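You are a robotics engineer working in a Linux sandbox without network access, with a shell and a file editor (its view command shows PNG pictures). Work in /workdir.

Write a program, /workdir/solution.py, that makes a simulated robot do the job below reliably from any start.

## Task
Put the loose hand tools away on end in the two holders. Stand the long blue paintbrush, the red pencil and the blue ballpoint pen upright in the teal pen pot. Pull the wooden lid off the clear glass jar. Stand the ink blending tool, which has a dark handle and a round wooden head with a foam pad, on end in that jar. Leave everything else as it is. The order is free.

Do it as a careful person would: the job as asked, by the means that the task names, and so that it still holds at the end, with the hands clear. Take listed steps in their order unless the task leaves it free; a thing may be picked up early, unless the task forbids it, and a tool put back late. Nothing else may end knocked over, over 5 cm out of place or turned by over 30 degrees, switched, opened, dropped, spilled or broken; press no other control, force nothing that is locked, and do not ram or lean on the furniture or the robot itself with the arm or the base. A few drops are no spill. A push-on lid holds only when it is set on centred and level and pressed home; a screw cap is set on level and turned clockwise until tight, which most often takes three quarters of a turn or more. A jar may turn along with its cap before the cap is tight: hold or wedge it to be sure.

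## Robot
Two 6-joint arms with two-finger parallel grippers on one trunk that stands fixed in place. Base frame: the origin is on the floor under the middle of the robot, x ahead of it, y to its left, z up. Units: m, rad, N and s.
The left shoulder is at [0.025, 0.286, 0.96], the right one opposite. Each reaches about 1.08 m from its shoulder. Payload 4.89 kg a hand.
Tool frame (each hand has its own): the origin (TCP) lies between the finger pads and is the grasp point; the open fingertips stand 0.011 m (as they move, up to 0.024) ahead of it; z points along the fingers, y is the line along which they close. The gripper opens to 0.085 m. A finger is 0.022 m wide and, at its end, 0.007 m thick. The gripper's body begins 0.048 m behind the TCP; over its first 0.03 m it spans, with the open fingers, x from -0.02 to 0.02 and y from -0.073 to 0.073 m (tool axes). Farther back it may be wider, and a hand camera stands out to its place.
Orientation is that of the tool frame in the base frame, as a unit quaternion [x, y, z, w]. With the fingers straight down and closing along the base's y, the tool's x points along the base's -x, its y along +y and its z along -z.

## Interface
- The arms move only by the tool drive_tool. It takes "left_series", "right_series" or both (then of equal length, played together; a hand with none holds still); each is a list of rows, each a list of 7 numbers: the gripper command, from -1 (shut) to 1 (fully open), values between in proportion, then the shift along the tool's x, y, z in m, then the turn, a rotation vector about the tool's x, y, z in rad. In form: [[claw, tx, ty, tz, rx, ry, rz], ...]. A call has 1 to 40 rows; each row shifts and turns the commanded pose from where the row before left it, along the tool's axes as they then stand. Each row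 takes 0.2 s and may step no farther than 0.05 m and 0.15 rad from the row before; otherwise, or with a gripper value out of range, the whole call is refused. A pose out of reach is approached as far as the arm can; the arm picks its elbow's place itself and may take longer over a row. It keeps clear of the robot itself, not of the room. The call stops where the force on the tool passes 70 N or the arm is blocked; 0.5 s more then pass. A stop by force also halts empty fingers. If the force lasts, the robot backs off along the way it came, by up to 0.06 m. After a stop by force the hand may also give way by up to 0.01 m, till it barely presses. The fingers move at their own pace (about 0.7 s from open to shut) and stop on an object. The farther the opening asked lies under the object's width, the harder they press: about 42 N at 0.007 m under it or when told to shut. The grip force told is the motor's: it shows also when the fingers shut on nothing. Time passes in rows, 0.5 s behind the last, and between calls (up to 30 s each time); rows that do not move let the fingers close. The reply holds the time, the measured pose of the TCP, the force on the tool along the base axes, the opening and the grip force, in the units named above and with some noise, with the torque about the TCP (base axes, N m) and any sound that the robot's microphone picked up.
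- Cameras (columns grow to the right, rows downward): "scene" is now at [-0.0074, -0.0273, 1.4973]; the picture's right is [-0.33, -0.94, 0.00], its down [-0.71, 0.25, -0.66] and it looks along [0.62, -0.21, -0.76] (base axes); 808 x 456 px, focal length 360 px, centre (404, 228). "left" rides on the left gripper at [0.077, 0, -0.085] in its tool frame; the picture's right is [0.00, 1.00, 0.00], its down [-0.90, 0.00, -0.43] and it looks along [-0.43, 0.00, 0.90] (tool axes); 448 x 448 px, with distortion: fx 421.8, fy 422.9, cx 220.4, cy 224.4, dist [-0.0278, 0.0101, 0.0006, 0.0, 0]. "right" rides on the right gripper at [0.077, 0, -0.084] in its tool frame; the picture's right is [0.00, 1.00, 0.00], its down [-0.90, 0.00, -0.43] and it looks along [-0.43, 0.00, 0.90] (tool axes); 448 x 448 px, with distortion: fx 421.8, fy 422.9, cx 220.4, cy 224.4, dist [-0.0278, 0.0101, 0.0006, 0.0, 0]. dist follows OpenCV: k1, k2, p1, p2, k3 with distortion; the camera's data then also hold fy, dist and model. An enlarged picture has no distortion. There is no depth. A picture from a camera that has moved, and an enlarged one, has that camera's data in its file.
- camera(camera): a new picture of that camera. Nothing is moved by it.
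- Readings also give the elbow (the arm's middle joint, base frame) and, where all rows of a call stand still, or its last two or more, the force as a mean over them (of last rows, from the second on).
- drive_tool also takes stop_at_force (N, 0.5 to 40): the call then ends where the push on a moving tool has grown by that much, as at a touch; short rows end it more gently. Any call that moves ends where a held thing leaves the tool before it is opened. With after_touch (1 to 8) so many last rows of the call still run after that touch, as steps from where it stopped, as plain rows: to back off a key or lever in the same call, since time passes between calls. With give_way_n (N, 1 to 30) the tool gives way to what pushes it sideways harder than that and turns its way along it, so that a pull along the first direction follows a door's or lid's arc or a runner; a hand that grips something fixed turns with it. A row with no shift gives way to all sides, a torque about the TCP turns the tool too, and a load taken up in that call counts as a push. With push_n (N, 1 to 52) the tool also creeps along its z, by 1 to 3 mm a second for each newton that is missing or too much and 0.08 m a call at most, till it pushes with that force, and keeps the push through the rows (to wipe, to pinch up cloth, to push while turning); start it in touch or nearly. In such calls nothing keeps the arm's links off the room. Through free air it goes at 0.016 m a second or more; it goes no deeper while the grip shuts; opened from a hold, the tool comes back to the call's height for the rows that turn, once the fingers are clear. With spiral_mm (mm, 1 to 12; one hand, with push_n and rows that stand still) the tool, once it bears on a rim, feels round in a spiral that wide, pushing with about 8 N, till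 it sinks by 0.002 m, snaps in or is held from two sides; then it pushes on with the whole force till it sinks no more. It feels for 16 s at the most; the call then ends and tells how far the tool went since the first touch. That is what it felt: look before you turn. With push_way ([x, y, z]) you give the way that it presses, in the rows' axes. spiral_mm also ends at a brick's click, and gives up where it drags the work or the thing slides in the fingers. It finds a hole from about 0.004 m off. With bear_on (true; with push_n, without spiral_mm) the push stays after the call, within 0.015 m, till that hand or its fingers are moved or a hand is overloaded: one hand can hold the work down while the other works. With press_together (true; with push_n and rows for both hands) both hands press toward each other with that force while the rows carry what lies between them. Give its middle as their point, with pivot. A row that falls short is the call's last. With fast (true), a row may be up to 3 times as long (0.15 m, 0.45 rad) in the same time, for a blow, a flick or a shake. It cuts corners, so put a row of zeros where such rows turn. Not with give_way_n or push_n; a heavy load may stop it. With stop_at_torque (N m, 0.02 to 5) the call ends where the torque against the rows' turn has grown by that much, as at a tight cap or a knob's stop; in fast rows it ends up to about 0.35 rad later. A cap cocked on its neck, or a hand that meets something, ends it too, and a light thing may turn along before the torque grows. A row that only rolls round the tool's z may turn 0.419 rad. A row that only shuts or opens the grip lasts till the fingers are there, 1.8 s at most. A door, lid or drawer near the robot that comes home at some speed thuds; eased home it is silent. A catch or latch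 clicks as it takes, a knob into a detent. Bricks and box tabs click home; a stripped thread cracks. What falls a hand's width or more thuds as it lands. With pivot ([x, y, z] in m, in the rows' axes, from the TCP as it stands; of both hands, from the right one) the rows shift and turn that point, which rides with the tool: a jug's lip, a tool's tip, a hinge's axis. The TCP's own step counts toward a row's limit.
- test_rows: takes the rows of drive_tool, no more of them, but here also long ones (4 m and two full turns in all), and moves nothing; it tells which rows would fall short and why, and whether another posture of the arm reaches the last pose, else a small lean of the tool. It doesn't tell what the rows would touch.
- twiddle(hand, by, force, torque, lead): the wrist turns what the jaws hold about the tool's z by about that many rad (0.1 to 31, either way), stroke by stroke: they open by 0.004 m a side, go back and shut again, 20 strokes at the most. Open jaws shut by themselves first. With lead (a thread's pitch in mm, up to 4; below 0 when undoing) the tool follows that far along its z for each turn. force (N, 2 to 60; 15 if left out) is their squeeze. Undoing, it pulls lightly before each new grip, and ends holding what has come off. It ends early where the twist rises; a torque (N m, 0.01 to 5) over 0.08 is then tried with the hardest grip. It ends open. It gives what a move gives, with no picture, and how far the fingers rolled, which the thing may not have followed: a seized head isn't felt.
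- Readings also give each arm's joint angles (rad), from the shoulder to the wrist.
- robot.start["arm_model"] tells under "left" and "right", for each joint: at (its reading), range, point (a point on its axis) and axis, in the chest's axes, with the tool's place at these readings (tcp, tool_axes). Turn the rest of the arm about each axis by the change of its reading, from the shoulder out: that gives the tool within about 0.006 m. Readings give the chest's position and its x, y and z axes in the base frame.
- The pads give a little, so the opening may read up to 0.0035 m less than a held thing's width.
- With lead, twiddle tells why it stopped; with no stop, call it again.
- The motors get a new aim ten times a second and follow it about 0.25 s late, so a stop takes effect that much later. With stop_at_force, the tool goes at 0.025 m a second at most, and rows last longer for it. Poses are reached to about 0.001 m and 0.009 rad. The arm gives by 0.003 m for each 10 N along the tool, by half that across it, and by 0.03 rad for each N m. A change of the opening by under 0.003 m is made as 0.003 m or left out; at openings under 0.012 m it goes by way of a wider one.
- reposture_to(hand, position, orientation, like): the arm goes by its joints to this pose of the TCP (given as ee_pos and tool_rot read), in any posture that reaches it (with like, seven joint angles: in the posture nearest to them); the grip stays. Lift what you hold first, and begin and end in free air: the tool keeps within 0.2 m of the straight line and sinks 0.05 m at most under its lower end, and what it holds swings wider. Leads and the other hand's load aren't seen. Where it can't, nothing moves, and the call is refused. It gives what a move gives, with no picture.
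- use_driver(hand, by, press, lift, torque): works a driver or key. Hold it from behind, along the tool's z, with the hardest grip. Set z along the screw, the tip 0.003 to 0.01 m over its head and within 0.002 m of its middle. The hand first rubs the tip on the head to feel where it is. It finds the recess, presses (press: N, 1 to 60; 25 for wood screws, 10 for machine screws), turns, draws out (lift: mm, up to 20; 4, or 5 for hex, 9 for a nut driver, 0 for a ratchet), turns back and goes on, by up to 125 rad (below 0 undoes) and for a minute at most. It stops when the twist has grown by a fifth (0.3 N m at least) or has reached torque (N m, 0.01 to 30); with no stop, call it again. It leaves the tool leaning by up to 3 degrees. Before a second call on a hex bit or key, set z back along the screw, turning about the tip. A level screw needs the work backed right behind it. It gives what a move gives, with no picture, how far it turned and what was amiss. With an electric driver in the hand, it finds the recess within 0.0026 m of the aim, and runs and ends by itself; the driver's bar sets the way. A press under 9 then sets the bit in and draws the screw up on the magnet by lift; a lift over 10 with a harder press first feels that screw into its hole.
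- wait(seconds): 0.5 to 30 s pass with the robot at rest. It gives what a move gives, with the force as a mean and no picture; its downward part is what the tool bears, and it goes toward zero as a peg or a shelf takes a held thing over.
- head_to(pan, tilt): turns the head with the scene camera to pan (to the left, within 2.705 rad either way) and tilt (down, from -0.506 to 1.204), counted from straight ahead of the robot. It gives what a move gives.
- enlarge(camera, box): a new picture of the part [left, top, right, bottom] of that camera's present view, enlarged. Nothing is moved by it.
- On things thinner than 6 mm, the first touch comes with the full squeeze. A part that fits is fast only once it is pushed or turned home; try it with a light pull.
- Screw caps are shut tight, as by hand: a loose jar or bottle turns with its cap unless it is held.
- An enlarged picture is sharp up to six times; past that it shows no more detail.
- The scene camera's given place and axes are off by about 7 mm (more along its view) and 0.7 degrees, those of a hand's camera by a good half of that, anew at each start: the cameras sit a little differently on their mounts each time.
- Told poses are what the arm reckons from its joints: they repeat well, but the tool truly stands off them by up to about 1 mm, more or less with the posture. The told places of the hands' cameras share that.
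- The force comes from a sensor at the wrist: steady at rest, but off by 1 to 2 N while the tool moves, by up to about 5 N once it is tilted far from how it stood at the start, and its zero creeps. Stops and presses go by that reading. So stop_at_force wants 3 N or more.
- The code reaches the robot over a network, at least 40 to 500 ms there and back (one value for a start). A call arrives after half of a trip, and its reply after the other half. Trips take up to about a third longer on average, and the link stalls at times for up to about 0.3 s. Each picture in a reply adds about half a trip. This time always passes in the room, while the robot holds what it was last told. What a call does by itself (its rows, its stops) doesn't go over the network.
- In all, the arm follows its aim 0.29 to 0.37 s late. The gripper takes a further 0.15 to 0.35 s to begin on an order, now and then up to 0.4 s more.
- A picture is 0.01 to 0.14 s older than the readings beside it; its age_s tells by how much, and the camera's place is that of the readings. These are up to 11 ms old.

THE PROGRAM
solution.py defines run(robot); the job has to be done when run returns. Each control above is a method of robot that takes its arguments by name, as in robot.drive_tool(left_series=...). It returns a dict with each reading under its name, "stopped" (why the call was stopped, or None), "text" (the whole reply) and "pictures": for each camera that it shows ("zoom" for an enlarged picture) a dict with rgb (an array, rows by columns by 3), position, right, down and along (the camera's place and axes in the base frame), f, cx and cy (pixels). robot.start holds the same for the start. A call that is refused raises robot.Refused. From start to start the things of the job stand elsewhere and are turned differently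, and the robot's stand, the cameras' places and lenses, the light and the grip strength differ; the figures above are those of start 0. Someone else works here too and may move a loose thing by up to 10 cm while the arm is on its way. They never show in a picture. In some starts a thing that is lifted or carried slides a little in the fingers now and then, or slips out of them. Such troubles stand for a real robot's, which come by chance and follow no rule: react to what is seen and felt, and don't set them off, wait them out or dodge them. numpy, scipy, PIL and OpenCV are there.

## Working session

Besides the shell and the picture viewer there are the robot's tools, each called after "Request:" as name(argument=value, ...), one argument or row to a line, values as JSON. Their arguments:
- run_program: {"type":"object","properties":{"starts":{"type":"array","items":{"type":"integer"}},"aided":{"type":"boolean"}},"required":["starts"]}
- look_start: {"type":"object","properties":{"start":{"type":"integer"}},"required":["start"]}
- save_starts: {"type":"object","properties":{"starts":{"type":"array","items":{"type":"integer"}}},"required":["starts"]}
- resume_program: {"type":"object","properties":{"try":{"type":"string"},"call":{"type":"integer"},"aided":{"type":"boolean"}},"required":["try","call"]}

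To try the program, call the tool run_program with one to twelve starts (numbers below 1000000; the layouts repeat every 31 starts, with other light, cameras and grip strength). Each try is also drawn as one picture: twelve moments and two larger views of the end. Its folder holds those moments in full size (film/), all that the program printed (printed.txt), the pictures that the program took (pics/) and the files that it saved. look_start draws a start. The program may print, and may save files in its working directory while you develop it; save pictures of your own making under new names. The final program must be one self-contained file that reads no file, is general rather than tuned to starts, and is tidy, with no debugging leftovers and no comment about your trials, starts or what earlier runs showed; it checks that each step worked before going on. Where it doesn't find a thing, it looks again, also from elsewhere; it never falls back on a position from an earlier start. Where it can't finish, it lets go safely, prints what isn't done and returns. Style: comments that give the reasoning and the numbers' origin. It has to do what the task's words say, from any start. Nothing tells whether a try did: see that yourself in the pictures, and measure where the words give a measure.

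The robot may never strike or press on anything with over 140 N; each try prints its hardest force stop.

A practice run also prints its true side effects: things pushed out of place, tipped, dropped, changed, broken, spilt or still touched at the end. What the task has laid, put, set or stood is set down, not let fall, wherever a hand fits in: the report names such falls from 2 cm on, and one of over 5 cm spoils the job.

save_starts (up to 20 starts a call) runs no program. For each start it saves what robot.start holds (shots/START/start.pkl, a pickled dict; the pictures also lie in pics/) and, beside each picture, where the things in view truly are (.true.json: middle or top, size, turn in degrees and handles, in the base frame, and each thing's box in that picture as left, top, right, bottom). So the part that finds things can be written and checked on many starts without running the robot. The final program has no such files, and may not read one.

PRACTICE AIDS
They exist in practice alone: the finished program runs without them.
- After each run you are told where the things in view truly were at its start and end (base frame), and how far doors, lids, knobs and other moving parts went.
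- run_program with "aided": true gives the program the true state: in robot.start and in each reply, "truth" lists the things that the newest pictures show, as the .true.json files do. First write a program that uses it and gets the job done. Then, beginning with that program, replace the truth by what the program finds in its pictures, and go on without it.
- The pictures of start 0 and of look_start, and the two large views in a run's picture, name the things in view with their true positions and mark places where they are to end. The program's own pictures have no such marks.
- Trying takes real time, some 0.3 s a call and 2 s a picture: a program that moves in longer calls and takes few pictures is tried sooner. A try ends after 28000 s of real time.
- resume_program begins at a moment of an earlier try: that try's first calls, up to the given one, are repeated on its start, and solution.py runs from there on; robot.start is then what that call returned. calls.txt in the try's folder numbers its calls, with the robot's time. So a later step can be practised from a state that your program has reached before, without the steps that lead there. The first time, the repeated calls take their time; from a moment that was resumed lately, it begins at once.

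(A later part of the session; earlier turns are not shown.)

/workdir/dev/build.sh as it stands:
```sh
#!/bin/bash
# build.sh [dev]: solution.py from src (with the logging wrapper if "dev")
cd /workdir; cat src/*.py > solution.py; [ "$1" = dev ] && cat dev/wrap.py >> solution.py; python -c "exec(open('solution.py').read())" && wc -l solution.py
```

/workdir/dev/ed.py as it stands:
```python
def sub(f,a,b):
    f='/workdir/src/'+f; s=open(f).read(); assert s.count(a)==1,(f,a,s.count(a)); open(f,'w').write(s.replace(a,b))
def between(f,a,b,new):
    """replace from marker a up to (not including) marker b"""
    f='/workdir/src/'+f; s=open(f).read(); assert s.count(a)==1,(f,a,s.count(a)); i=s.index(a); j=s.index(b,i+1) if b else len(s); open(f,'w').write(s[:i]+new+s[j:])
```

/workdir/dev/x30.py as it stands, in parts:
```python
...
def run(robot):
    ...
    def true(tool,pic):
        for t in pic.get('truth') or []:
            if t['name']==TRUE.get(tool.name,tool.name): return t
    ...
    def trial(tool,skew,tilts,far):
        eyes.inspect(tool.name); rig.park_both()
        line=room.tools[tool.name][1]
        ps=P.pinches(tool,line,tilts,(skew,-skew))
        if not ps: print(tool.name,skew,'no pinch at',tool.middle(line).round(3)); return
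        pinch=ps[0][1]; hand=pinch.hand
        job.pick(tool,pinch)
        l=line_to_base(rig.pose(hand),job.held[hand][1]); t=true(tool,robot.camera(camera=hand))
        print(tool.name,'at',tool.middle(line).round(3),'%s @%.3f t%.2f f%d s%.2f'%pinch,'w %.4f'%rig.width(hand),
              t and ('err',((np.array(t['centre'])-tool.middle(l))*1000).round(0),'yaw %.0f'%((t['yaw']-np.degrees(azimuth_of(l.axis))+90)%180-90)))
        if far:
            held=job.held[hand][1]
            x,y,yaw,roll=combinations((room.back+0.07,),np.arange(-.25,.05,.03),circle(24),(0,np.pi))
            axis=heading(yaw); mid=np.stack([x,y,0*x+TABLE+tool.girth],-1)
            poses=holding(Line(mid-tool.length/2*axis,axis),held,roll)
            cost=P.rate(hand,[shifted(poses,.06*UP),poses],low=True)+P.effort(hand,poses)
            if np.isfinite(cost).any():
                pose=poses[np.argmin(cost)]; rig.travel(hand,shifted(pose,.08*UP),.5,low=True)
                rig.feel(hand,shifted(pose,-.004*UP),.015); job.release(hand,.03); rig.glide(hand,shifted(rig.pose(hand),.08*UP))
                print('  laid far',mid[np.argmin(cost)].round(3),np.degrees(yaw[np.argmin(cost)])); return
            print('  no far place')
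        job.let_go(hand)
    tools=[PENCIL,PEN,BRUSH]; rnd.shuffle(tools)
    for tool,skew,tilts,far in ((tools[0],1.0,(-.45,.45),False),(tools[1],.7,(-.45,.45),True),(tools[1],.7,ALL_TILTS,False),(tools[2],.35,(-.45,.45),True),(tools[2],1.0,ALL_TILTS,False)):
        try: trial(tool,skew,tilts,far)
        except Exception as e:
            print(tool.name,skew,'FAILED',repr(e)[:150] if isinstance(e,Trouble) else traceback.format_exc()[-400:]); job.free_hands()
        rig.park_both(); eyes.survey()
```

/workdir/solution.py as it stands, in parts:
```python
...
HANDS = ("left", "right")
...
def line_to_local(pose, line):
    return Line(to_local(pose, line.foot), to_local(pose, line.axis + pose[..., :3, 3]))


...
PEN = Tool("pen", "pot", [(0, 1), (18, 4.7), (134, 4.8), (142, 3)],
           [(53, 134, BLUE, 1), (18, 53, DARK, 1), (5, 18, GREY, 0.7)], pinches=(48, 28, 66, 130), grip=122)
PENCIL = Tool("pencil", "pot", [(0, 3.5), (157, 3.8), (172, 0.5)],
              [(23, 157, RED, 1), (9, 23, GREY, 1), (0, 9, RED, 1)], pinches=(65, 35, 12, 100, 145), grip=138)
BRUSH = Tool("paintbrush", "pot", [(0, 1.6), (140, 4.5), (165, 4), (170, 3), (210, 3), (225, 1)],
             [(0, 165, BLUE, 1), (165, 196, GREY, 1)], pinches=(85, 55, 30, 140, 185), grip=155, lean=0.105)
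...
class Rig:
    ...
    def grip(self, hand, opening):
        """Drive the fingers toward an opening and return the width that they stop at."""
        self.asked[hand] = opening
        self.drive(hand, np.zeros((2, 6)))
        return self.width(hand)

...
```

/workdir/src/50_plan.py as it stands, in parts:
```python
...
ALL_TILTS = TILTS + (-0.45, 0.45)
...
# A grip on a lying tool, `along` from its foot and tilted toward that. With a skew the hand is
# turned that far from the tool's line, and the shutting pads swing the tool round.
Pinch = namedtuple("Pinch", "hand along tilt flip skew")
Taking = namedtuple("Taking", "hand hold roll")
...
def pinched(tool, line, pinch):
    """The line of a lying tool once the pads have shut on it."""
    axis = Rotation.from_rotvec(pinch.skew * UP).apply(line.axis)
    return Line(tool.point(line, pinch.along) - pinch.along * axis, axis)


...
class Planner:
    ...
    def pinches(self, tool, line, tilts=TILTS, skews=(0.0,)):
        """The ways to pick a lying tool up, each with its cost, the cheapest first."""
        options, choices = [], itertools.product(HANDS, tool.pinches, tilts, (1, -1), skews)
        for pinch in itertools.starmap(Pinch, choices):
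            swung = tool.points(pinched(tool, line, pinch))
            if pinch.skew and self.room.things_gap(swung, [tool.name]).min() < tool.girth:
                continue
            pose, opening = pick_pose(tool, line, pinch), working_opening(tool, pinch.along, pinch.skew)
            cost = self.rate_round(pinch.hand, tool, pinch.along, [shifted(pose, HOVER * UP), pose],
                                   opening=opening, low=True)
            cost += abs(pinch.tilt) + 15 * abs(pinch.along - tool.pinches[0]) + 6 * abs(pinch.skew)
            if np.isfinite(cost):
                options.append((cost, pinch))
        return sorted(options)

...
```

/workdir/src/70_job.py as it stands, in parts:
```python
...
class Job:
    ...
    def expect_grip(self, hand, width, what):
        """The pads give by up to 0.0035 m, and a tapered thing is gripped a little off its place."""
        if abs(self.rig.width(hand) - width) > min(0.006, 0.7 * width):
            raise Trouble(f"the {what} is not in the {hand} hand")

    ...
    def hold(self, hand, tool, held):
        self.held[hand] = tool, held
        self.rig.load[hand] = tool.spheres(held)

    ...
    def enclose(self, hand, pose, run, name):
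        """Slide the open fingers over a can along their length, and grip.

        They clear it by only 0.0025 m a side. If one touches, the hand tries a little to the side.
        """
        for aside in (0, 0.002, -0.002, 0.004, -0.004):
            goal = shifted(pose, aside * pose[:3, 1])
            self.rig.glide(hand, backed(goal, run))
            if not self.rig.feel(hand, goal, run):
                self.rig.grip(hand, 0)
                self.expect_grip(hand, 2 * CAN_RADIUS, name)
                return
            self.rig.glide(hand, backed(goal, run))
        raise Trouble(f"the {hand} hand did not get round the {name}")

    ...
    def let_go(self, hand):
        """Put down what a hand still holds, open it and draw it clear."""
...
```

Request:
run_program(
  starts=[0,3,5,14],
  aided=true,
)

```text
start 0: the program ran to its end; ended at 330 s after 186 calls; force stops 0; side effects: none; picture: runs/050_start0/film.png
truly, at the start (base frame, m): art brush middle [0.757, 0.169, 0.765], turned 50.0 degrees; teal pen pot middle [0.813, -0.047, 0.809], turned 179.0 degrees; pencil middle [0.659, -0.019, 0.764], turned 116.0 degrees; pen middle [0.683, -0.549, 0.765], turned -156.0 degrees; glass storage jar middle [0.718, -0.233, 0.807], turned -22.0 degrees; ink blending tool middle [0.744, 0.31, 0.775], turned -90.0 degrees; lid middle [0.718, -0.233, 0.857], turned -22.0 degrees
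truly, at the end (base frame, m): art brush middle [0.644, 0.231, 0.764], turned 91.0 degrees; teal pen pot middle [0.813, -0.047, 0.809], turned 179.0 degrees; pencil middle [0.663, -0.098, 0.764], turned 94.0 degrees; pen middle [0.694, -0.424, 0.765], turned -91.0 degrees; glass storage jar middle [0.718, -0.233, 0.807], turned -22.0 degrees; ink blending tool middle [0.744, 0.31, 0.775], turned -90.0 degrees; lid middle [0.718, -0.233, 0.857], turned -22.0 degrees
truly, parts that move: bottom page margin turns from -150 (shut) to 150 (open) degrees: 0 at the start, 0 to 0 on the way, 0 at the end; lower page margin turns from -150 (shut) to 150 (open) degrees: -0 at the start, -0 to -0 on the way, -0 at the end
pen at [ 0.684 -0.551  0.765] right @0.048 t-0.45 f-1 s1.00 w 0.0099 ('err', array([-1., -3.,  1.]), 'yaw -1')
paintbrush 0.7 FAILED Trouble('the paintbrush is not in the left hand')
paintbrush at [0.765 0.159 0.764] left @0.085 t0.00 f-1 s0.70 w 0.0072 ('err', array([ 1.,  1., -2.]), 'yaw 2')
pencil 0.35 FAILED Trouble('the pencil is not where it was')
pencil 1.0 FAILED Trouble('the pencil is not in the left hand')

start 3: the program ran to its end; ended at 333 s after 196 calls; force stops 0; side effects: none; picture: runs/050_start3/film.png
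truly, at the start (base frame, m): art brush middle [0.87, 0.013, 0.765], turned 89.0 degrees; teal pen pot middle [0.704, -0.039, 0.809], turned -159.0 degrees; pencil middle [0.679, 0.199, 0.764], turned 124.0 degrees; pen middle [0.852, -0.376, 0.765], turned 38.0 degrees; glass storage jar middle [0.7, -0.436, 0.807], turned 179.0 degrees; ink blending tool middle [0.794, 0.31, 0.775], turned -90.0 degrees; lid middle [0.7, -0.436, 0.857], turned 179.0 degrees
truly, at the end (base frame, m): art brush middle [0.881, 0.009, 0.764], turned 63.0 degrees; teal pen pot middle [0.704, -0.039, 0.809], turned -159.0 degrees; pencil middle [0.985, -0.225, 0.766], turned 58.0 degrees; pen middle [0.776, -0.22, 0.766], turned -30.0 degrees; glass storage jar middle [0.7, -0.436, 0.807], turned 179.0 degrees; ink blending tool middle [0.794, 0.31, 0.775], turned -90.0 degrees; lid middle [0.7, -0.436, 0.857], turned 179.0 degrees
truly, parts that move: bottom page margin turns from -150 (shut) to 150 (open) degrees: 0 at the start, -0.1 to 0.1 on the way, 0 at the end; lower page margin turns from -150 (shut) to 150 (open) degrees: -0 at the start, -0 to 0.1 on the way, -0 at the end
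pen at [ 0.85  -0.375  0.765] right @0.048 t0.45 f-1 s-1.00 w 0.0096 ('err', array([-1.,  0.,  1.]), 'yaw -0')
paintbrush 0.7 FAILED Trouble('the paintbrush is not in the right hand')
paintbrush 0.7 FAILED Trouble('the paintbrush is not in the right hand')
pencil at [0.678 0.198 0.764] right @0.065 t-0.45 f-1 s-0.35 w 0.0068 ('err', array([-1.,  0., -1.]), 'yaw 2')
  laid far [ 0.985 -0.22   0.764] 59.99999999999999
pencil 1.0 FAILED Trouble('the pencil is not in the right hand')

start 5: the program ran to its end; ended at 332 s after 190 calls; force stops 0; side effects: none; picture: runs/050_start5/film.png
truly, at the start (base frame, m): art brush middle [0.852, -0.088, 0.765], turned -94.0 degrees; teal pen pot middle [0.676, -0.195, 0.809], turned 147.0 degrees; pencil middle [0.701, 0.115, 0.764], turned 63.0 degrees; pen middle [0.661, -0.509, 0.765], turned -74.0 degrees; glass storage jar middle [0.783, -0.075, 0.807], turned -94.0 degrees; ink blending tool middle [0.794, 0.26, 0.775], turned -90.0 degrees; lid middle [0.783, -0.075, 0.857], turned -94.0 degrees
truly, at the end (base frame, m): art brush middle [0.852, -0.088, 0.765], turned -94.0 degrees; teal pen pot middle [0.676, -0.195, 0.809], turned 147.0 degrees; pencil middle [0.977, -0.224, 0.766], turned 40.0 degrees; pen middle [0.78, -0.374, 0.764], turned -91.0 degrees; glass storage jar middle [0.783, -0.075, 0.807], turned -94.0 degrees; ink blending tool middle [0.794, 0.26, 0.775], turned -90.0 degrees
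truly, parts that move: embossing folder lid turns from 0 (shut) to 78 (open) degrees: -0 at the start, -0 to -0 on the way, -0 at the end; press bed slides from 0 (shut) to 165 (open) mm: 0 at the start, 0 to 0 on the way, 0 at the end; press crank turns from 0 (shut) to 360 (open) degrees: 0 at the start, 0 to 0 on the way, 0 at the end; bottom page margin turns from -150 (shut) to 150 (open) degrees: 0 at the start, 0 to 0.1 on the way, 0 at the end; lower page margin turns from -150 (shut) to 150 (open) degrees: -0 at the start, -0 to 0.1 on the way, -0 at the end
paintbrush 1.0 no pinch at [ 0.853 -0.088  0.764]
pen at [ 0.663 -0.509  0.765] right @0.048 t0.45 f-1 s-0.70 w 0.0097 ('err', array([-0.,  2., -0.]), 'yaw -2')
  laid far [ 0.979 -0.22   0.765] 180.0
pen at [ 0.935 -0.22   0.765] right @0.048 t0.00 f-1 s-0.70 w 0.0043 ('err', array([ 39., -38.,   1.]), 'yaw -1')
pencil at [0.702 0.116 0.764] right @0.065 t-0.45 f-1 s0.35 w 0.0068 ('err', array([ 1., -1., -2.]), 'yaw -3')
  laid far [ 0.979 -0.22   0.764] 45.0
pencil 1.0 FAILED Trouble('the pencil is not in the right hand')

start 14: the program ran to its end; ended at 384 s after 181 calls; force stops 0; side effects: none; picture: runs/050_start14/film.png
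truly, at the start (base frame, m): art brush middle [0.866, 0.201, 0.765], turned -65.0 degrees; teal pen pot middle [0.916, -0.147, 0.809], turned 79.0 degrees; pencil middle [0.775, 0.201, 0.764], turned 87.0 degrees; pen middle [0.822, -0.367, 0.765], turned -91.0 degrees; glass storage jar middle [0.735, -0.163, 0.807], turned -142.0 degrees; ink blending tool middle [0.844, 0.36, 0.775], turned -90.0 degrees; lid middle [0.735, -0.163, 0.857], turned -142.0 degrees
truly, at the end (base frame, m): art brush middle [0.83, 0.082, 0.764], turned -89.0 degrees; teal pen pot middle [0.916, -0.147, 0.809], turned 79.0 degrees; pencil middle [0.734, 0.272, 0.764], turned 90.0 degrees; pen middle [0.83, -0.371, 0.766], turned -60.0 degrees; glass storage jar middle [0.735, -0.163, 0.807], turned -142.0 degrees; ink blending tool middle [0.844, 0.36, 0.775], turned -90.0 degrees
truly, parts that move: bottom page margin turns from -150 (shut) to 150 (open) degrees: 0 at the start, 0 to 0 on the way, 0 at the end; lower page margin turns from -150 (shut) to 150 (open) degrees: -0 at the start, -0 to -0 on the way, -0 at the end
pencil 1.0 FAILED Trouble('the pencil is not in the left hand')
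paintbrush 0.7 FAILED Trouble('the paintbrush is not in the left hand')
paintbrush at [0.865 0.196 0.764] left @0.085 t0.00 f-1 s-0.70 w 0.0072 ('err', array([-0.,  2.,  1.]), 'yaw 1')
pen at [ 0.823 -0.368  0.765] right @0.048 t-0.45 f-1 s-0.35 w 0.0099 ('err', array([-1.,  2.,  0.]), 'yaw -1')
pen 0.35 FAILED Trouble('the right arm was stopped: stopped in row 5 (right hand): the held thing left the tool; the commanded pose is now the measured one')
pen at [ 0.858 -0.377  0.765] right @0.048 t0.00 f-1 s1.00 w 0.0096 ('err', array([ 1., -1.,  2.]), 'yaw -1')
```

```bash
cd /workdir && export OMP_NUM_THREADS=1 OPENBLAS_NUM_THREADS=1 && python - <<'EOF'
exec(open('dev/ed.py').read())
sub('70_job.py','''        rig.grip(hand, 0)
        self.expect_grip(hand, width, tool.name)
        self.hold(hand, tool, line_to_local(pose, pinched(tool, line, pinch)))
''','''        # Pads that come askew either swing the tool round, or jam on it and hold it as it lies.
        if rig.grip(hand, 0) > width + 0.003 and pinch.skew:
            width = rig.width(hand)
        else:
            line = pinched(tool, line, pinch)
        self.expect_grip(hand, width, tool.name)
        self.hold(hand, tool, line_to_local(pose, line))
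''')
sub('50_plan.py','''# turned that far from the tool's line, and the shutting pads swing the tool round.
''','''# turned that far from the tool's line.
''')
sub('50_plan.py','''"""The line of a lying tool once the pads have shut on it."""''','''"""The line of a lying tool once the shutting pads have swung it square to them."""''')
s=open('dev/x30.py').read()
s=s.replace("tools=[PENCIL,PEN,BRUSH]; rnd.shuffle(tools)","tools=[PENCIL,BRUSH]; rnd.shuffle(tools)")
s=s.replace("((tools[0],1.0,(-.45,.45),False),(tools[1],.7,(-.45,.45),True),(tools[1],.7,ALL_TILTS,False),(tools[2],.35,(-.45,.45),True),(tools[2],1.0,ALL_TILTS,False))","((tools[0],1.0,(-.45,.45),False),(tools[1],.7,(-.45,.45),False),(tools[0],.7,(-.45,.45),True),(tools[0],1.0,(-.45,.45),False))")
s=s.replace("        job.let_go(hand)\n","        job.let_go(hand); t=true(tool,robot.enlarge(camera='scene',box=[200,100,600,326])); print('  laid',t and t['centre'])\n")
s=s.replace("print(tool.name,skew,'FAILED',","print(tool.name,skew,'FAILED',[round(rig.width(h),4) for h in HANDS],")
open('dev/x30.py','w').write(s)
EOF
dev/build.sh && cat dev/x30.py >> solution.py && python -c "exec(open('solution.py').read())"
```

```text
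2352 solution.py
```

Request:
run_program(
  starts=[0,3,5,14],
  aided=true,
)

```text
start 0: the program ran to its end; ended at 277 s after 156 calls; force stops 0; side effects: none; picture: runs/051_start0/film.png
truly, at the start (base frame, m): art brush middle [0.757, 0.169, 0.765], turned 50.0 degrees; teal pen pot middle [0.813, -0.047, 0.809], turned 179.0 degrees; pencil middle [0.659, -0.019, 0.764], turned 116.0 degrees; pen middle [0.683, -0.549, 0.765], turned -156.0 degrees; glass storage jar middle [0.718, -0.233, 0.807], turned -22.0 degrees; ink blending tool middle [0.744, 0.31, 0.775], turned -90.0 degrees; lid middle [0.718, -0.233, 0.857], turned -22.0 degrees
truly, at the end (base frame, m): art brush middle [0.748, 0.174, 0.765], turned 67.0 degrees; teal pen pot middle [0.813, -0.047, 0.809], turned 179.0 degrees; pencil middle [0.661, -0.016, 0.764], turned 104.0 degrees; pen middle [0.683, -0.549, 0.765], turned -156.0 degrees; glass storage jar middle [0.718, -0.233, 0.807], turned -22.0 degrees; ink blending tool middle [0.744, 0.31, 0.775], turned -90.0 degrees; lid middle [0.718, -0.233, 0.857], turned -22.0 degrees
truly, parts that move: bottom page margin turns from -150 (shut) to 150 (open) degrees: 0 at the start, 0 to 0 on the way, 0 at the end; lower page margin turns from -150 (shut) to 150 (open) degrees: -0 at the start, -0 to -0 on the way, -0 at the end
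paintbrush 1.0 FAILED [0.0, 0.085] Trouble('the paintbrush is not in the left hand')
pencil 0.7 FAILED [0.085, 0.0] Trouble('the pencil is not in the right hand')
paintbrush 0.7 FAILED [0.0, 0.012] Trouble('the paintbrush is not in the left hand')
paintbrush 1.0 FAILED [0.0, 0.012] Trouble('the paintbrush is not in the left hand')

start 3: the program ran to its end; ended at 290 s after 168 calls; force stops 0; side effects: none; picture: runs/051_start3/film.png
truly, at the start (base frame, m): art brush middle [0.87, 0.013, 0.765], turned 89.0 degrees; teal pen pot middle [0.704, -0.039, 0.809], turned -159.0 degrees; pencil middle [0.679, 0.199, 0.764], turned 124.0 degrees; pen middle [0.852, -0.376, 0.765], turned 38.0 degrees; glass storage jar middle [0.7, -0.436, 0.807], turned 179.0 degrees; ink blending tool middle [0.794, 0.31, 0.775], turned -90.0 degrees; lid middle [0.7, -0.436, 0.857], turned 179.0 degrees
truly, at the end (base frame, m): art brush middle [0.857, 0.014, 0.765], turned 109.0 degrees; teal pen pot middle [0.704, -0.039, 0.809], turned -159.0 degrees; pencil middle [0.697, 0.296, 0.764], turned 120.0 degrees; pen middle [0.852, -0.376, 0.765], turned 38.0 degrees; glass storage jar middle [0.7, -0.436, 0.807], turned 179.0 degrees; ink blending tool middle [0.794, 0.31, 0.775], turned -90.0 degrees; lid middle [0.7, -0.436, 0.857], turned 179.0 degrees
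truly, parts that move: bottom page margin turns from -150 (shut) to 150 (open) degrees: 0 at the start, 0 to 0 on the way, 0 at the end; lower page margin turns from -150 (shut) to 150 (open) degrees: -0 at the start, -0 to -0 on the way, -0 at the end
paintbrush 1.0 FAILED [0.085, 0.0] Trouble('the paintbrush is not in the right hand')
pencil 0.7 FAILED [0.085, 0.0] Trouble('the pencil is not in the right hand')
paintbrush 0.7 FAILED [0.0, 0.0849] Trouble('the paintbrush is not in the left hand')
paintbrush 1.0 FAILED [0.085, 0.0] Trouble('the paintbrush is not in the right hand')

start 5: the program ran to its end; ended at 295 s after 174 calls; force stops 0; side effects: none; picture: runs/051_start5/film.png
truly, at the start (base frame, m): art brush middle [0.852, -0.088, 0.765], turned -94.0 degrees; teal pen pot middle [0.676, -0.195, 0.809], turned 147.0 degrees; pencil middle [0.701, 0.115, 0.764], turned 63.0 degrees; pen middle [0.661, -0.509, 0.765], turned -74.0 degrees; glass storage jar middle [0.783, -0.075, 0.807], turned -94.0 degrees; ink blending tool middle [0.794, 0.26, 0.775], turned -90.0 degrees; lid middle [0.783, -0.075, 0.857], turned -94.0 degrees
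truly, at the end (base frame, m): art brush middle [0.859, -0.088, 0.765], turned -90.0 degrees; teal pen pot middle [0.676, -0.195, 0.809], turned 147.0 degrees; pencil middle [0.705, 0.108, 0.764], turned 70.0 degrees; pen middle [0.661, -0.509, 0.765], turned -74.0 degrees; glass storage jar middle [0.783, -0.075, 0.807], turned -94.0 degrees; ink blending tool middle [0.794, 0.26, 0.775], turned -90.0 degrees
truly, parts that move: embossing folder lid turns from 0 (shut) to 78 (open) degrees: -0 at the start, -0 to -0 on the way, -0 at the end; press bed slides from 0 (shut) to 165 (open) mm: 0 at the start, 0 to 0 on the way, 0 at the end; press crank turns from 0 (shut) to 360 (open) degrees: 0 at the start, 0 to 0 on the way, 0 at the end; bottom page margin turns from -150 (shut) to 150 (open) degrees: 0 at the start, 0 to 0 on the way, 0 at the end; lower page margin turns from -150 (shut) to 150 (open) degrees: -0 at the start, -0 to -0 on the way, -0 at the end
pencil 1.0 FAILED [0.0, 0.085] Trouble('the pencil is not in the left hand')
paintbrush 0.7 FAILED [0.0, 0.085] Trouble('the paintbrush is not in the left hand')
pencil 0.7 FAILED [0.0, 0.085] Trouble('the pencil is not in the left hand')
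pencil 1.0 FAILED [0.0, 0.085] Trouble('the pencil is not in the left hand')

start 14: the program ran to its end; ended at 322 s after 150 calls; force stops 0; side effects: none; picture: runs/051_start14/film.png
truly, at the start (base frame, m): art brush middle [0.866, 0.201, 0.765], turned -65.0 degrees; teal pen pot middle [0.916, -0.147, 0.809], turned 79.0 degrees; pencil middle [0.775, 0.201, 0.764], turned 87.0 degrees; pen middle [0.822, -0.367, 0.765], turned -91.0 degrees; glass storage jar middle [0.735, -0.163, 0.807], turned -142.0 degrees; ink blending tool middle [0.844, 0.36, 0.775], turned -90.0 degrees; lid middle [0.735, -0.163, 0.857], turned -142.0 degrees
truly, at the end (base frame, m): art brush middle [0.865, 0.202, 0.765], turned -73.0 degrees; teal pen pot middle [0.916, -0.147, 0.809], turned 79.0 degrees; pencil middle [0.771, 0.2, 0.764], turned 95.0 degrees; pen middle [0.822, -0.367, 0.765], turned -91.0 degrees; glass storage jar middle [0.735, -0.163, 0.807], turned -142.0 degrees; ink blending tool middle [0.844, 0.36, 0.775], turned -90.0 degrees
truly, parts that move: bottom page margin turns from -150 (shut) to 150 (open) degrees: 0 at the start, 0 to 0 on the way, 0 at the end; lower page margin turns from -150 (shut) to 150 (open) degrees: -0 at the start, -0 to -0 on the way, -0 at the end
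paintbrush 1.0 FAILED [0.0, 0.085] Trouble('the paintbrush is not in the left hand')
pencil 0.7 FAILED [0.0, 0.085] Trouble('the pencil is not in the left hand')
paintbrush 0.7 FAILED [0.0, 0.085] Trouble('the paintbrush is not in the left hand')
paintbrush 1.0 FAILED [0.0, 0.085] Trouble('the paintbrush is not in the left hand')
```

```bash
cd /workdir && export OMP_NUM_THREADS=1 OPENBLAS_NUM_THREADS=1 && python - <<'EOF'
exec(open('dev/ed.py').read())
sub('70_job.py','''        # Pads that come askew either swing the tool round, or jam on it and hold it as it lies.
        if rig.grip(hand, 0) > width + 0.003 and pinch.skew:
            width = rig.width(hand)
        else:
            line = pinched(tool, line, pinch)
        self.expect_grip(hand, width, tool.name)
        self.hold(hand, tool, line_to_local(pose, line))
''','''        rig.grip(hand, 0)
        self.expect_grip(hand, width, tool.name)
        self.hold(hand, tool, line_to_local(pose, pinched(tool, line, pinch)))
''')
sub('50_plan.py','''            cost += abs(pinch.tilt) + 15 * abs(pinch.along - tool.pinches[0]) + 6 * abs(pinch.skew)
''','''            # A tilted pad that comes far askew may pass over a thin rod, so any square grip goes first.
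            cost += abs(pinch.tilt) + 15 * abs(pinch.along - tool.pinches[0]) + 20 * abs(pinch.skew)
''')
EOF
dev/build.sh && diff solution_v13.py.bak solution.py; awk 'length>110' solution.py | wc -l; md5sum solution.py; cp -r src src_v14; cp solution.py solution_v14.py.bak
cd dev && timeout 200 python sim.py 21 40 52 7
```

```text
2349 solution.py
1160a1161,1165
> # Far out or among other things a hand cannot turn every way. There it may also take a tilt in
> # between, and come askew to the tool as far as the open pads still go round it.
> ALL_TILTS = TILTS + (-0.45, 0.45)
> SKEWS = (0.0, -0.35, 0.35, -0.7, 0.7, -1.0, 1.0)
> 
1169,1170c1174,1176
< # A grip on a lying tool, `along` from its foot and tilted toward that.
< Pinch = namedtuple("Pinch", "hand along tilt flip")
---
> # A grip on a lying tool, `along` from its foot and tilted toward that. With a skew the hand is
> # turned that far from the tool's line.
> Pinch = namedtuple("Pinch", "hand along tilt flip skew")
1188c1194
< def working_opening(tool, along):
---
> def working_opening(tool, along, skew=0.0):
1190c1196
<     return 2 * tool.radius(along) + 0.024
---
>     return min((2 * tool.radius(along) + 0.024) / np.cos(skew), FULL_OPENING)
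1197a1204,1209
> def pinched(tool, line, pinch):
>     """The line of a lying tool once the shutting pads have swung it square to them."""
>     axis = Rotation.from_rotvec(pinch.skew * UP).apply(line.axis)
>     return Line(tool.point(line, pinch.along) - pinch.along * axis, axis)
> 
> 
1201c1213
<     pose = reaching(point, azimuth_of(-line.axis), pinch.tilt, pinch.flip)
---
>     pose = reaching(point, azimuth_of(-line.axis) + pinch.skew, pinch.tilt, pinch.flip)
1343c1355
<     def pinches(self, tool, line):
---
>     def pinches(self, tool, line, tilts=TILTS, skews=(0.0,)):
1345,1348c1357,1366
<         options = []
<         for pinch in itertools.starmap(Pinch, itertools.product(HANDS, tool.pinches, TILTS, (1, -1))):
<             pose = pick_pose(tool, line, pinch)
<             cost = self.rate_round(pinch.hand, tool, pinch.along, [shifted(pose, HOVER * UP), pose], low=True)
---
>         options, choices = [], itertools.product(HANDS, tool.pinches, tilts, (1, -1), skews)
>         for pinch in itertools.starmap(Pinch, choices):
>             swung = tool.points(pinched(tool, line, pinch))
>             if pinch.skew and self.room.things_gap(swung, [tool.name]).min() < tool.girth:
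>                 continue
>             pose, opening = pick_pose(tool, line, pinch), working_opening(tool, pinch.along, pinch.skew)
>             cost = self.rate_round(pinch.hand, tool, pinch.along, [shifted(pose, HOVER * UP), pose],
>                                    opening=opening, low=True)
>             # A tilted pad that comes far askew may pass over a thin rod, so any square grip goes first.
>             cost += abs(pinch.tilt) + 15 * abs(pinch.along - tool.pinches[0]) + 20 * abs(pinch.skew)
1350c1368
<                 options.append((cost + abs(pinch.tilt) + 15 * abs(pinch.along - tool.pinches[0]), pinch))
---
>                 options.append((cost, pinch))
2114c2132
<         opening, width = working_opening(tool, pinch.along), 2 * tool.radius(pinch.along)
---
>         opening, width = working_opening(tool, pinch.along, pinch.skew), 2 * tool.radius(pinch.along)
2127c2145
<         self.hold(hand, tool, line_to_local(pose, line))
---
>         self.hold(hand, tool, line_to_local(pose, pinched(tool, line, pinch)))
2180c2198
<         elif pinches := self.planner.pinches(tool, line):
---
>         elif pinches := self.planner.pinches(tool, line, ALL_TILTS, SKEWS):
0
33c199c4956849ce1a7dc761df7ce2fe  solution.py
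 21        t527 cpu26 guard10 inspect:1 pick:1 grasp:18 take:2 insert:4  
 40 pen    t571 cpu30 guard7 open_jar:2 grasp:15 take:3 insert:8  
 52 ink bl t618 cpu30 guard12 inspect:3 pick:1 grasp:18 take:3 insert:4 check_holder:2  
  7        t526 cpu34 guard7 inspect:1 open_jar:2 pick:3 grasp:20  
```

Request:
run_program(
  starts=[530,531,532,533,534,535,536,537,538,539,540,541],
  aided=false,
)

```text
start 530: the program ran to its end; ended at 1151 s after 526 calls; force stops 0; side effects: none; picture: runs/052_start530/film.png
truly, at the start (base frame, m): art brush middle [0.87, 0.013, 0.765], turned 89.0 degrees; teal pen pot middle [0.704, -0.039, 0.809], turned -159.0 degrees; pencil middle [0.679, 0.199, 0.764], turned 124.0 degrees; pen middle [0.852, -0.376, 0.765], turned 38.0 degrees; glass storage jar middle [0.7, -0.436, 0.807], turned 179.0 degrees; ink blending tool middle [0.794, 0.31, 0.775], turned -90.0 degrees; lid middle [0.7, -0.436, 0.857], turned 179.0 degrees
truly, at the end (base frame, m): art brush middle [0.704, -0.078, 0.875], turned -91.0 degrees; teal pen pot middle [0.703, -0.042, 0.809], turned -158.0 degrees; pencil middle [0.734, -0.043, 0.849], turned 1.0 degrees; pen middle [0.698, -0.016, 0.834], turned -72.0 degrees; glass storage jar middle [0.702, -0.435, 0.807], turned 179.0 degrees; ink blending tool middle [0.704, -0.429, 0.805], turned -125.0 degrees
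truly, parts that move: press crank turns from 0 (shut) to 360 (open) degrees: 0 at the start, 0 to 0 on the way, 0 at the end; bottom page margin turns from -150 (shut) to 150 (open) degrees: 0 at the start, 0 to 0 on the way, 0 at the end; lower page margin turns from -150 (shut) to 150 (open) degrees: -0 at the start, -0 to -0 on the way, -0 at the end; embossing folder lid turns from 0 (shut) to 78 (open) degrees: -0 at the start, -0 to -0 on the way, -0 at the end; press bed slides from 0 (shut) to 165 (open) mm: 0 at the start, 0 to 0 on the way, 0 at the end
Could not stand the paintbrush in the pot: the left arm was stopped: stopped in row 5 (left hand): the held thing left the tool; the commanded pose is now the measured one
The job is done.

start 531: the program ran to its end; ended at 1095 s after 558 calls; force stops 0; side effects: none; picture: runs/052_start531/film.png
truly, at the start (base frame, m): art brush middle [0.791, 0.031, 0.765], turned 11.0 degrees; teal pen pot middle [0.868, -0.162, 0.809], turned 104.0 degrees; pencil middle [0.691, 0.163, 0.764], turned -32.0 degrees; pen middle [0.806, -0.541, 0.765], turned 179.0 degrees; glass storage jar middle [0.866, -0.303, 0.807], turned -145.0 degrees; ink blending tool middle [0.794, 0.31, 0.775], turned -90.0 degrees; lid middle [0.866, -0.303, 0.857], turned -145.0 degrees
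truly, at the end (base frame, m): art brush middle [0.866, -0.199, 0.876], turned -80.0 degrees; teal pen pot middle [0.868, -0.164, 0.809], turned 106.0 degrees; pencil middle [0.842, -0.148, 0.849], turned 152.0 degrees; pen middle [0.891, -0.152, 0.834], turned -157.0 degrees; glass storage jar middle [0.868, -0.3, 0.807], turned -140.0 degrees; ink blending tool middle [0.869, -0.297, 0.805], turned 159.0 degrees
truly, parts that move: bottom page margin turns from -150 (shut) to 150 (open) degrees: 0 at the start, 0 to 0 on the way, 0 at the end; lower page margin turns from -150 (shut) to 150 (open) degrees: -0 at the start, -0 to -0 on the way, -0 at the end; embossing folder lid turns from 0 (shut) to 78 (open) degrees: -0 at the start, -0 to -0 on the way, -0 at the end; press bed slides from 0 (shut) to 165 (open) mm: 0 at the start, 0 to 0 on the way, 0 at the end; press crank turns from 0 (shut) to 360 (open) degrees: 0 at the start, 0 to 0 on the way, 0 at the end; dotted tape end turns from -70 (shut) to 70 (open) degrees: -0 at the start, -0 to -0 on the way, -0 at the end; steel roller turns from 0 (shut) to 360 (open) degrees: 0 at the start, 0 to 0 on the way, 0 at the end
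Could not stand the pen in the pot: the lid has been moved
Could not stand the pen in the pot: the left arm was stopped: stopped in row 10 (left hand): the held thing left the tool; the commanded pose is now the measured one
The job is done.

start 532: the program ran to its end; ended at 961 s after 438 calls; force stops 0; side effects: none; picture: runs/052_start532/film.png
truly, at the start (base frame, m): art brush middle [0.852, -0.088, 0.765], turned -94.0 degrees; teal pen pot middle [0.676, -0.195, 0.809], turned 147.0 degrees; pencil middle [0.701, 0.115, 0.764], turned 63.0 degrees; pen middle [0.661, -0.509, 0.765], turned -74.0 degrees; glass storage jar middle [0.783, -0.075, 0.807], turned -94.0 degrees; ink blending tool middle [0.794, 0.26, 0.775], turned -90.0 degrees; lid middle [0.783, -0.075, 0.857], turned -94.0 degrees
truly, at the end (base frame, m): art brush middle [0.676, -0.234, 0.876], turned -99.0 degrees; teal pen pot middle [0.676, -0.199, 0.809], turned 145.0 degrees; pencil middle [0.707, -0.199, 0.849], turned 6.0 degrees; pen middle [0.661, -0.176, 0.834], turned -57.0 degrees; glass storage jar middle [0.784, -0.074, 0.807], turned -94.0 degrees; ink blending tool middle [0.778, -0.063, 0.805], turned -110.0 degrees
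truly, parts that move: embossing folder lid turns from 0 (shut) to 78 (open) degrees: -0 at the start, -0 to -0 on the way, -0 at the end; press crank turns from 0 (shut) to 360 (open) degrees: 0 at the start, 0 to 0 on the way, 0 at the end; press bed slides from 0 (shut) to 165 (open) mm: 0 at the start, 0 to 0 on the way, 0 at the end; bottom page margin turns from -150 (shut) to 150 (open) degrees: 0 at the start, 0 to 0 on the way, 0 at the end; lower page margin turns from -150 (shut) to 150 (open) degrees: -0 at the start, -0 to -0 on the way, -0 at the end
Could not stand the paintbrush in the pot: the left arm was stopped: stopped in row 6 (left hand): the held thing left the tool; the commanded pose is now the measured one
The job is done.

start 533: the program ran to its end; ended at 1004 s after 517 calls; force stops 0; side effects: none; picture: runs/052_start533/film.png
truly, at the start (base frame, m): art brush middle [0.704, 0.375, 0.765], turned -87.0 degrees; teal pen pot middle [0.862, -0.033, 0.809], turned 99.0 degrees; pencil middle [0.683, 0.016, 0.764], turned 55.0 degrees; pen middle [0.751, -0.408, 0.765], turned 132.0 degrees; glass storage jar middle [0.668, -0.261, 0.807], turned -175.0 degrees; ink blending tool middle [0.794, 0.36, 0.775], turned -90.0 degrees; lid middle [0.668, -0.261, 0.857], turned -175.0 degrees
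truly, at the end (base frame, m): art brush middle [0.864, -0.075, 0.876], turned -97.0 degrees; teal pen pot middle [0.863, -0.039, 0.809], turned 97.0 degrees; pencil middle [0.832, -0.041, 0.849], turned -178.0 degrees; pen middle [0.875, -0.017, 0.834], turned -117.0 degrees; glass storage jar middle [0.669, -0.26, 0.807], turned -174.0 degrees; ink blending tool middle [0.669, -0.262, 0.805], turned 99.0 degrees
truly, parts that move: bottom page margin turns from -150 (shut) to 150 (open) degrees: 0 at the start, 0 to 0 on the way, 0 at the end; lower page margin turns from -150 (shut) to 150 (open) degrees: -0 at the start, -0 to -0 on the way, -0 at the end; embossing folder lid turns from 0 (shut) to 78 (open) degrees: -0 at the start, -0 to -0 on the way, -0 at the end; press bed slides from 0 (shut) to 165 (open) mm: 0 at the start, 0 to 0 on the way, 0 at the end; press crank turns from 0 (shut) to 360 (open) degrees: 0 at the start, 0 to 0 on the way, 0 at the end
The job is done.

start 534: the program ran to its end; ended at 847 s after 402 calls; force stops 0; side effects: none; picture: runs/052_start534/film.png
truly, at the start (base frame, m): art brush middle [0.756, 0.038, 0.765], turned 175.0 degrees; teal pen pot middle [0.862, -0.036, 0.809], turned -102.0 degrees; pencil middle [0.789, 0.094, 0.764], turned -15.0 degrees; pen middle [0.78, -0.496, 0.765], turned -31.0 degrees; glass storage jar middle [0.678, -0.122, 0.807], turned -45.0 degrees; ink blending tool middle [0.794, 0.36, 0.775], turned -90.0 degrees; lid middle [0.678, -0.122, 0.857], turned -45.0 degrees
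truly, at the end (base frame, m): art brush middle [0.862, -0.073, 0.876], turned -96.0 degrees; teal pen pot middle [0.862, -0.038, 0.809], turned -102.0 degrees; pencil middle [0.893, -0.037, 0.849], turned -4.0 degrees; pen middle [0.861, -0.011, 0.834], turned -87.0 degrees; glass storage jar middle [0.677, -0.122, 0.807], turned -45.0 degrees; ink blending tool middle [0.678, -0.117, 0.805], turned -112.0 degrees
truly, parts that move: bottom page margin turns from -150 (shut) to 150 (open) degrees: 0 at the start, 0 to 0 on the way, 0 at the end; lower page margin turns from -150 (shut) to 150 (open) degrees: -0 at the start, -0 to -0 on the way, -0 at the end; embossing folder lid turns from 0 (shut) to 78 (open) degrees: -0 at the start, -0 to -0 on the way, -0 at the end; press bed slides from 0 (shut) to 165 (open) mm: 0 at the start, 0 to 0 on the way, 0 at the end; press crank turns from 0 (shut) to 360 (open) degrees: 0 at the start, 0 to 0 on the way, 0 at the end
The job is done.

start 535: the program ran to its end; ended at 948 s after 445 calls; force stops 0; side effects: none; picture: runs/052_start535/film.png
truly, at the start (base frame, m): art brush middle [0.807, 0.256, 0.765], turned 3.0 degrees; teal pen pot middle [0.794, 0.045, 0.809], turned -63.0 degrees; pencil middle [0.683, 0.047, 0.764], turned 111.0 degrees; pen middle [0.747, -0.31, 0.765], turned 25.0 degrees; glass storage jar middle [0.746, -0.138, 0.807], turned -84.0 degrees; ink blending tool middle [0.744, 0.36, 0.775], turned -90.0 degrees; lid middle [0.746, -0.138, 0.857], turned -84.0 degrees
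truly, at the end (base frame, m): art brush middle [0.794, 0.083, 0.876], turned 100.0 degrees; teal pen pot middle [0.793, 0.047, 0.809], turned -63.0 degrees; pencil middle [0.824, 0.048, 0.849], turned 2.0 degrees; pen middle [0.795, 0.02, 0.834], turned 95.0 degrees; glass storage jar middle [0.746, -0.138, 0.807], turned -84.0 degrees; ink blending tool middle [0.743, -0.133, 0.805], turned -155.0 degrees; lid middle [0.649, -0.242, 0.773], turned -88.0 degrees
truly, parts that move: bottom page margin turns from -150 (shut) to 150 (open) degrees: 0 at the start, 0 to 0 on the way, 0 at the end; lower page margin turns from -150 (shut) to 150 (open) degrees: -0 at the start, -0 to -0 on the way, -0 at the end; embossing folder lid turns from 0 (shut) to 78 (open) degrees: -0 at the start, -0 to -0 on the way, -0 at the end; press bed slides from 0 (shut) to 165 (open) mm: 0 at the start, 0 to 0 on the way, 0 at the end; press crank turns from 0 (shut) to 360 (open) degrees: 0 at the start, 0 to 0 on the way, 0 at the end
Could not stand the paintbrush in the pot: the right arm was stopped: stopped in row 31 (right hand): the held thing left the tool; the commanded pose is now the measured one
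The job is done.

start 536: the program ran to its end; ended at 880 s after 427 calls; force stops 0; side effects: none; picture: runs/052_start536/film.png
truly, at the start (base frame, m): art brush middle [0.883, 0.178, 0.765], turned -87.0 degrees; teal pen pot middle [0.695, -0.04, 0.809], turned -2.0 degrees; pencil middle [0.689, 0.211, 0.764], turned -33.0 degrees; pen middle [0.726, -0.407, 0.765], turned -108.0 degrees; glass storage jar middle [0.846, -0.17, 0.807], turned -79.0 degrees; ink blending tool middle [0.794, 0.36, 0.775], turned -90.0 degrees; lid middle [0.846, -0.17, 0.857], turned -79.0 degrees
truly, at the end (base frame, m): art brush middle [0.696, -0.08, 0.875], turned -91.0 degrees; teal pen pot middle [0.694, -0.044, 0.809], turned -3.0 degrees; pencil middle [0.726, -0.045, 0.849], turned -1.0 degrees; pen middle [0.692, -0.018, 0.834], turned -94.0 degrees; glass storage jar middle [0.848, -0.171, 0.807], turned -79.0 degrees; ink blending tool middle [0.855, -0.166, 0.805], turned -125.0 degrees
truly, parts that move: bottom page margin turns from -150 (shut) to 150 (open) degrees: 0 at the start, 0 to 0 on the way, 0 at the end; lower page margin turns from -150 (shut) to 150 (open) degrees: -0 at the start, -0 to -0 on the way, -0 at the end; embossing folder lid turns from 0 (shut) to 78 (open) degrees: -0 at the start, -0 to -0 on the way, -0 at the end; press bed slides from 0 (shut) to 165 (open) mm: 0 at the start, 0 to 0 on the way, 0 at the end; press crank turns from 0 (shut) to 360 (open) degrees: 0 at the start, 0 to 0 on the way, 0 at the end
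The job is done.

start 537: the program ran to its end; ended at 816 s after 416 calls; force stops 0; side effects: none; picture: runs/052_start537/film.png
truly, at the start (base frame, m): art brush middle [0.708, 0.099, 0.765], turned -98.0 degrees; teal pen pot middle [0.899, -0.062, 0.809], turned -145.0 degrees; pencil middle [0.879, 0.173, 0.764], turned 116.0 degrees; pen middle [0.726, -0.449, 0.765], turned -45.0 degrees; glass storage jar middle [0.748, -0.213, 0.807], turned 155.0 degrees; ink blending tool middle [0.844, 0.31, 0.775], turned -90.0 degrees; lid middle [0.748, -0.213, 0.857], turned 155.0 degrees
truly, at the end (base frame, m): art brush middle [0.895, -0.101, 0.876], turned -112.0 degrees; teal pen pot middle [0.899, -0.065, 0.809], turned -144.0 degrees; pencil middle [0.872, -0.05, 0.849], turned 152.0 degrees; pen middle [0.922, -0.051, 0.834], turned -153.0 degrees; glass storage jar middle [0.748, -0.213, 0.807], turned 155.0 degrees; ink blending tool middle [0.747, -0.22, 0.805], turned -171.0 degrees
truly, parts that move: bottom page margin turns from -150 (shut) to 150 (open) degrees: 0 at the start, 0 to 0 on the way, 0 at the end; lower page margin turns from -150 (shut) to 150 (open) degrees: -0 at the start, -0 to -0 on the way, -0 at the end; embossing folder lid turns from 0 (shut) to 78 (open) degrees: -0 at the start, -0 to -0 on the way, -0 at the end; press bed slides from 0 (shut) to 165 (open) mm: 0 at the start, 0 to 0 on the way, 0 at the end; press crank turns from 0 (shut) to 360 (open) degrees: 0 at the start, 0 to 0 on the way, 0 at the end
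Could not stand the pen in the pot: the pen is not where it was
The job is done.

start 538: the program ran to its end; ended at 1092 s after 467 calls; force stops 0; side effects: none; picture: runs/052_start538/film.png
truly, at the start (base frame, m): art brush middle [0.765, 0.006, 0.765], turned 88.0 degrees; teal pen pot middle [0.745, -0.177, 0.809], turned -2.0 degrees; pencil middle [0.639, -0.028, 0.764], turned 145.0 degrees; pen middle [0.613, -0.363, 0.765], turned 122.0 degrees; glass storage jar middle [0.734, -0.405, 0.807], turned -25.0 degrees; ink blending tool middle [0.744, 0.26, 0.775], turned -90.0 degrees; lid middle [0.734, -0.405, 0.857], turned -25.0 degrees
truly, at the end (base frame, m): art brush middle [0.744, -0.216, 0.875], turned -84.0 degrees; teal pen pot middle [0.745, -0.181, 0.809], turned -2.0 degrees; pencil middle [0.713, -0.182, 0.849], turned -178.0 degrees; pen middle [0.756, -0.157, 0.834], turned -117.0 degrees; glass storage jar middle [0.734, -0.408, 0.807], turned -24.0 degrees; ink blending tool middle [0.739, -0.412, 0.805], turned -141.0 degrees
truly, parts that move: embossing folder lid turns from 0 (shut) to 78 (open) degrees: -0 at the start, -0 to -0 on the way, -0 at the end; press bed slides from 0 (shut) to 165 (open) mm: 0 at the start, 0 to 0 on the way, 0 at the end; press crank turns from 0 (shut) to 360 (open) degrees: 0 at the start, 0 to 0 on the way, 0 at the end; bottom page margin turns from -150 (shut) to 150 (open) degrees: 0 at the start, 0 to 0 on the way, 0 at the end; lower page margin turns from -150 (shut) to 150 (open) degrees: -0 at the start, -0 to -0 on the way, -0 at the end; leaf tape end turns from -70 (shut) to 70 (open) degrees: 0 at the start, 0 to 0 on the way, 0 at the end
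Could not stand the pencil in the pot: the pencil is not in the right hand
The job is done.

start 539: the program ran to its end; ended at 835 s after 434 calls; force stops 0; side effects: none; picture: runs/052_start539/film.png
truly, at the start (base frame, m): art brush middle [0.841, 0.173, 0.765], turned -60.0 degrees; teal pen pot middle [0.714, 0.019, 0.809], turned 169.0 degrees; pencil middle [0.638, 0.249, 0.764], turned 90.0 degrees; pen middle [0.754, -0.338, 0.765], turned -6.0 degrees; glass storage jar middle [0.773, -0.124, 0.807], turned -157.0 degrees; ink blending tool middle [0.794, 0.36, 0.775], turned -90.0 degrees; lid middle [0.773, -0.124, 0.857], turned -157.0 degrees
truly, at the end (base frame, m): art brush middle [0.714, 0.055, 0.876], turned 90.0 degrees; teal pen pot middle [0.715, 0.02, 0.809], turned 169.0 degrees; pencil middle [0.746, 0.022, 0.849], turned 4.0 degrees; pen middle [0.716, -0.005, 0.834], turned 81.0 degrees; glass storage jar middle [0.775, -0.124, 0.807], turned -157.0 degrees; ink blending tool middle [0.773, -0.115, 0.805], turned -171.0 degrees
truly, parts that move: bottom page margin turns from -150 (shut) to 150 (open) degrees: 0 at the start, 0 to 0 on the way, 0 at the end; lower page margin turns from -150 (shut) to 150 (open) degrees: -0 at the start, -0 to -0 on the way, -0 at the end; embossing folder lid turns from 0 (shut) to 78 (open) degrees: -0 at the start, -0 to -0 on the way, -0 at the end; press bed slides from 0 (shut) to 165 (open) mm: 0 at the start, 0 to 0 on the way, 0 at the end; press crank turns from 0 (shut) to 360 (open) degrees: 0 at the start, 0 to 0 on the way, 0 at the end
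Could not stand the paintbrush in the pot: the right arm was stopped: stopped in row 15 (right hand): the held thing left the tool; the commanded pose is now the measured one
The job is done.

start 540: the program ran to its end; ended at 1065 s after 440 calls; force stops 0; side effects: none; picture: runs/052_start540/film.png
truly, at the start (base frame, m): art brush middle [0.752, 0.244, 0.765], turned 3.0 degrees; teal pen pot middle [0.835, 0.028, 0.809], turned 173.0 degrees; pencil middle [0.815, 0.142, 0.764], turned -1.0 degrees; pen middle [0.82, -0.255, 0.765], turned -56.0 degrees; glass storage jar middle [0.671, -0.309, 0.807], turned -99.0 degrees; ink blending tool middle [0.794, 0.31, 0.775], turned -90.0 degrees; lid middle [0.671, -0.309, 0.857], turned -99.0 degrees
truly, at the end (base frame, m): art brush middle [0.834, 0.064, 0.876], turned 91.0 degrees; teal pen pot middle [0.834, 0.029, 0.809], turned 172.0 degrees; pencil middle [0.863, 0.029, 0.846], turned -1.0 degrees; pen middle [0.847, 0.006, 0.834], turned 128.0 degrees; glass storage jar middle [0.67, -0.311, 0.807], turned -100.0 degrees; ink blending tool middle [0.669, -0.308, 0.805], turned 175.0 degrees
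truly, parts that move: press crank turns from 0 (shut) to 360 (open) degrees: 0 at the start, 0 to 0 on the way, 0 at the end; bottom page margin turns from -150 (shut) to 150 (open) degrees: 0 at the start, 0 to 0 on the way, 0 at the end; lower page margin turns from -150 (shut) to 150 (open) degrees: -0 at the start, -0 to -0 on the way, -0 at the end; embossing folder lid turns from 0 (shut) to 78 (open) degrees: -0 at the start, -0 to -0 on the way, -0 at the end; press bed slides from 0 (shut) to 165 (open) mm: 0 at the start, 0 to 0 on the way, 0 at the end
Could not stand the pen in the pot: the left arm was stopped: stopped in row 25 (left hand): the held thing left the tool; the commanded pose is now the measured one
The job is done.

start 541: the program ran to its end; ended at 804 s after 400 calls; force stops 0; side effects: none; picture: runs/052_start541/film.png
truly, at the start (base frame, m): art brush middle [0.866, 0.201, 0.765], turned -65.0 degrees; teal pen pot middle [0.916, -0.147, 0.809], turned 79.0 degrees; pencil middle [0.775, 0.201, 0.764], turned 87.0 degrees; pen middle [0.822, -0.367, 0.765], turned -91.0 degrees; glass storage jar middle [0.735, -0.163, 0.807], turned -142.0 degrees; ink blending tool middle [0.844, 0.36, 0.775], turned -90.0 degrees; lid middle [0.735, -0.163, 0.857], turned -142.0 degrees
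truly, at the end (base frame, m): art brush middle [0.914, -0.183, 0.876], turned -79.0 degrees; teal pen pot middle [0.913, -0.149, 0.809], turned 81.0 degrees; pencil middle [0.94, -0.131, 0.849], turned 31.0 degrees; pen middle [0.892, -0.135, 0.834], turned -30.0 degrees; glass storage jar middle [0.734, -0.163, 0.807], turned -142.0 degrees; ink blending tool middle [0.732, -0.165, 0.805], turned -170.0 degrees
truly, parts that move: bottom page margin turns from -150 (shut) to 150 (open) degrees: 0 at the start, 0 to 0 on the way, 0 at the end; lower page margin turns from -150 (shut) to 150 (open) degrees: -0 at the start, -0 to -0 on the way, -0 at the end; embossing folder lid turns from 0 (shut) to 78 (open) degrees: -0 at the start, -0 to -0 on the way, -0 at the end; press bed slides from 0 (shut) to 165 (open) mm: 0 at the start, 0 to 0 on the way, 0 at the end; press crank turns from 0 (shut) to 360 (open) degrees: 0 at the start, 0 to 0 on the way, 0 at the end; dotted tape end turns from -70 (shut) to 70 (open) degrees: -0 at the start, -0 to -0 on the way, -0 at the end
Could not stand the pen in the pot: the pen is not in the right hand
The job is done.
```

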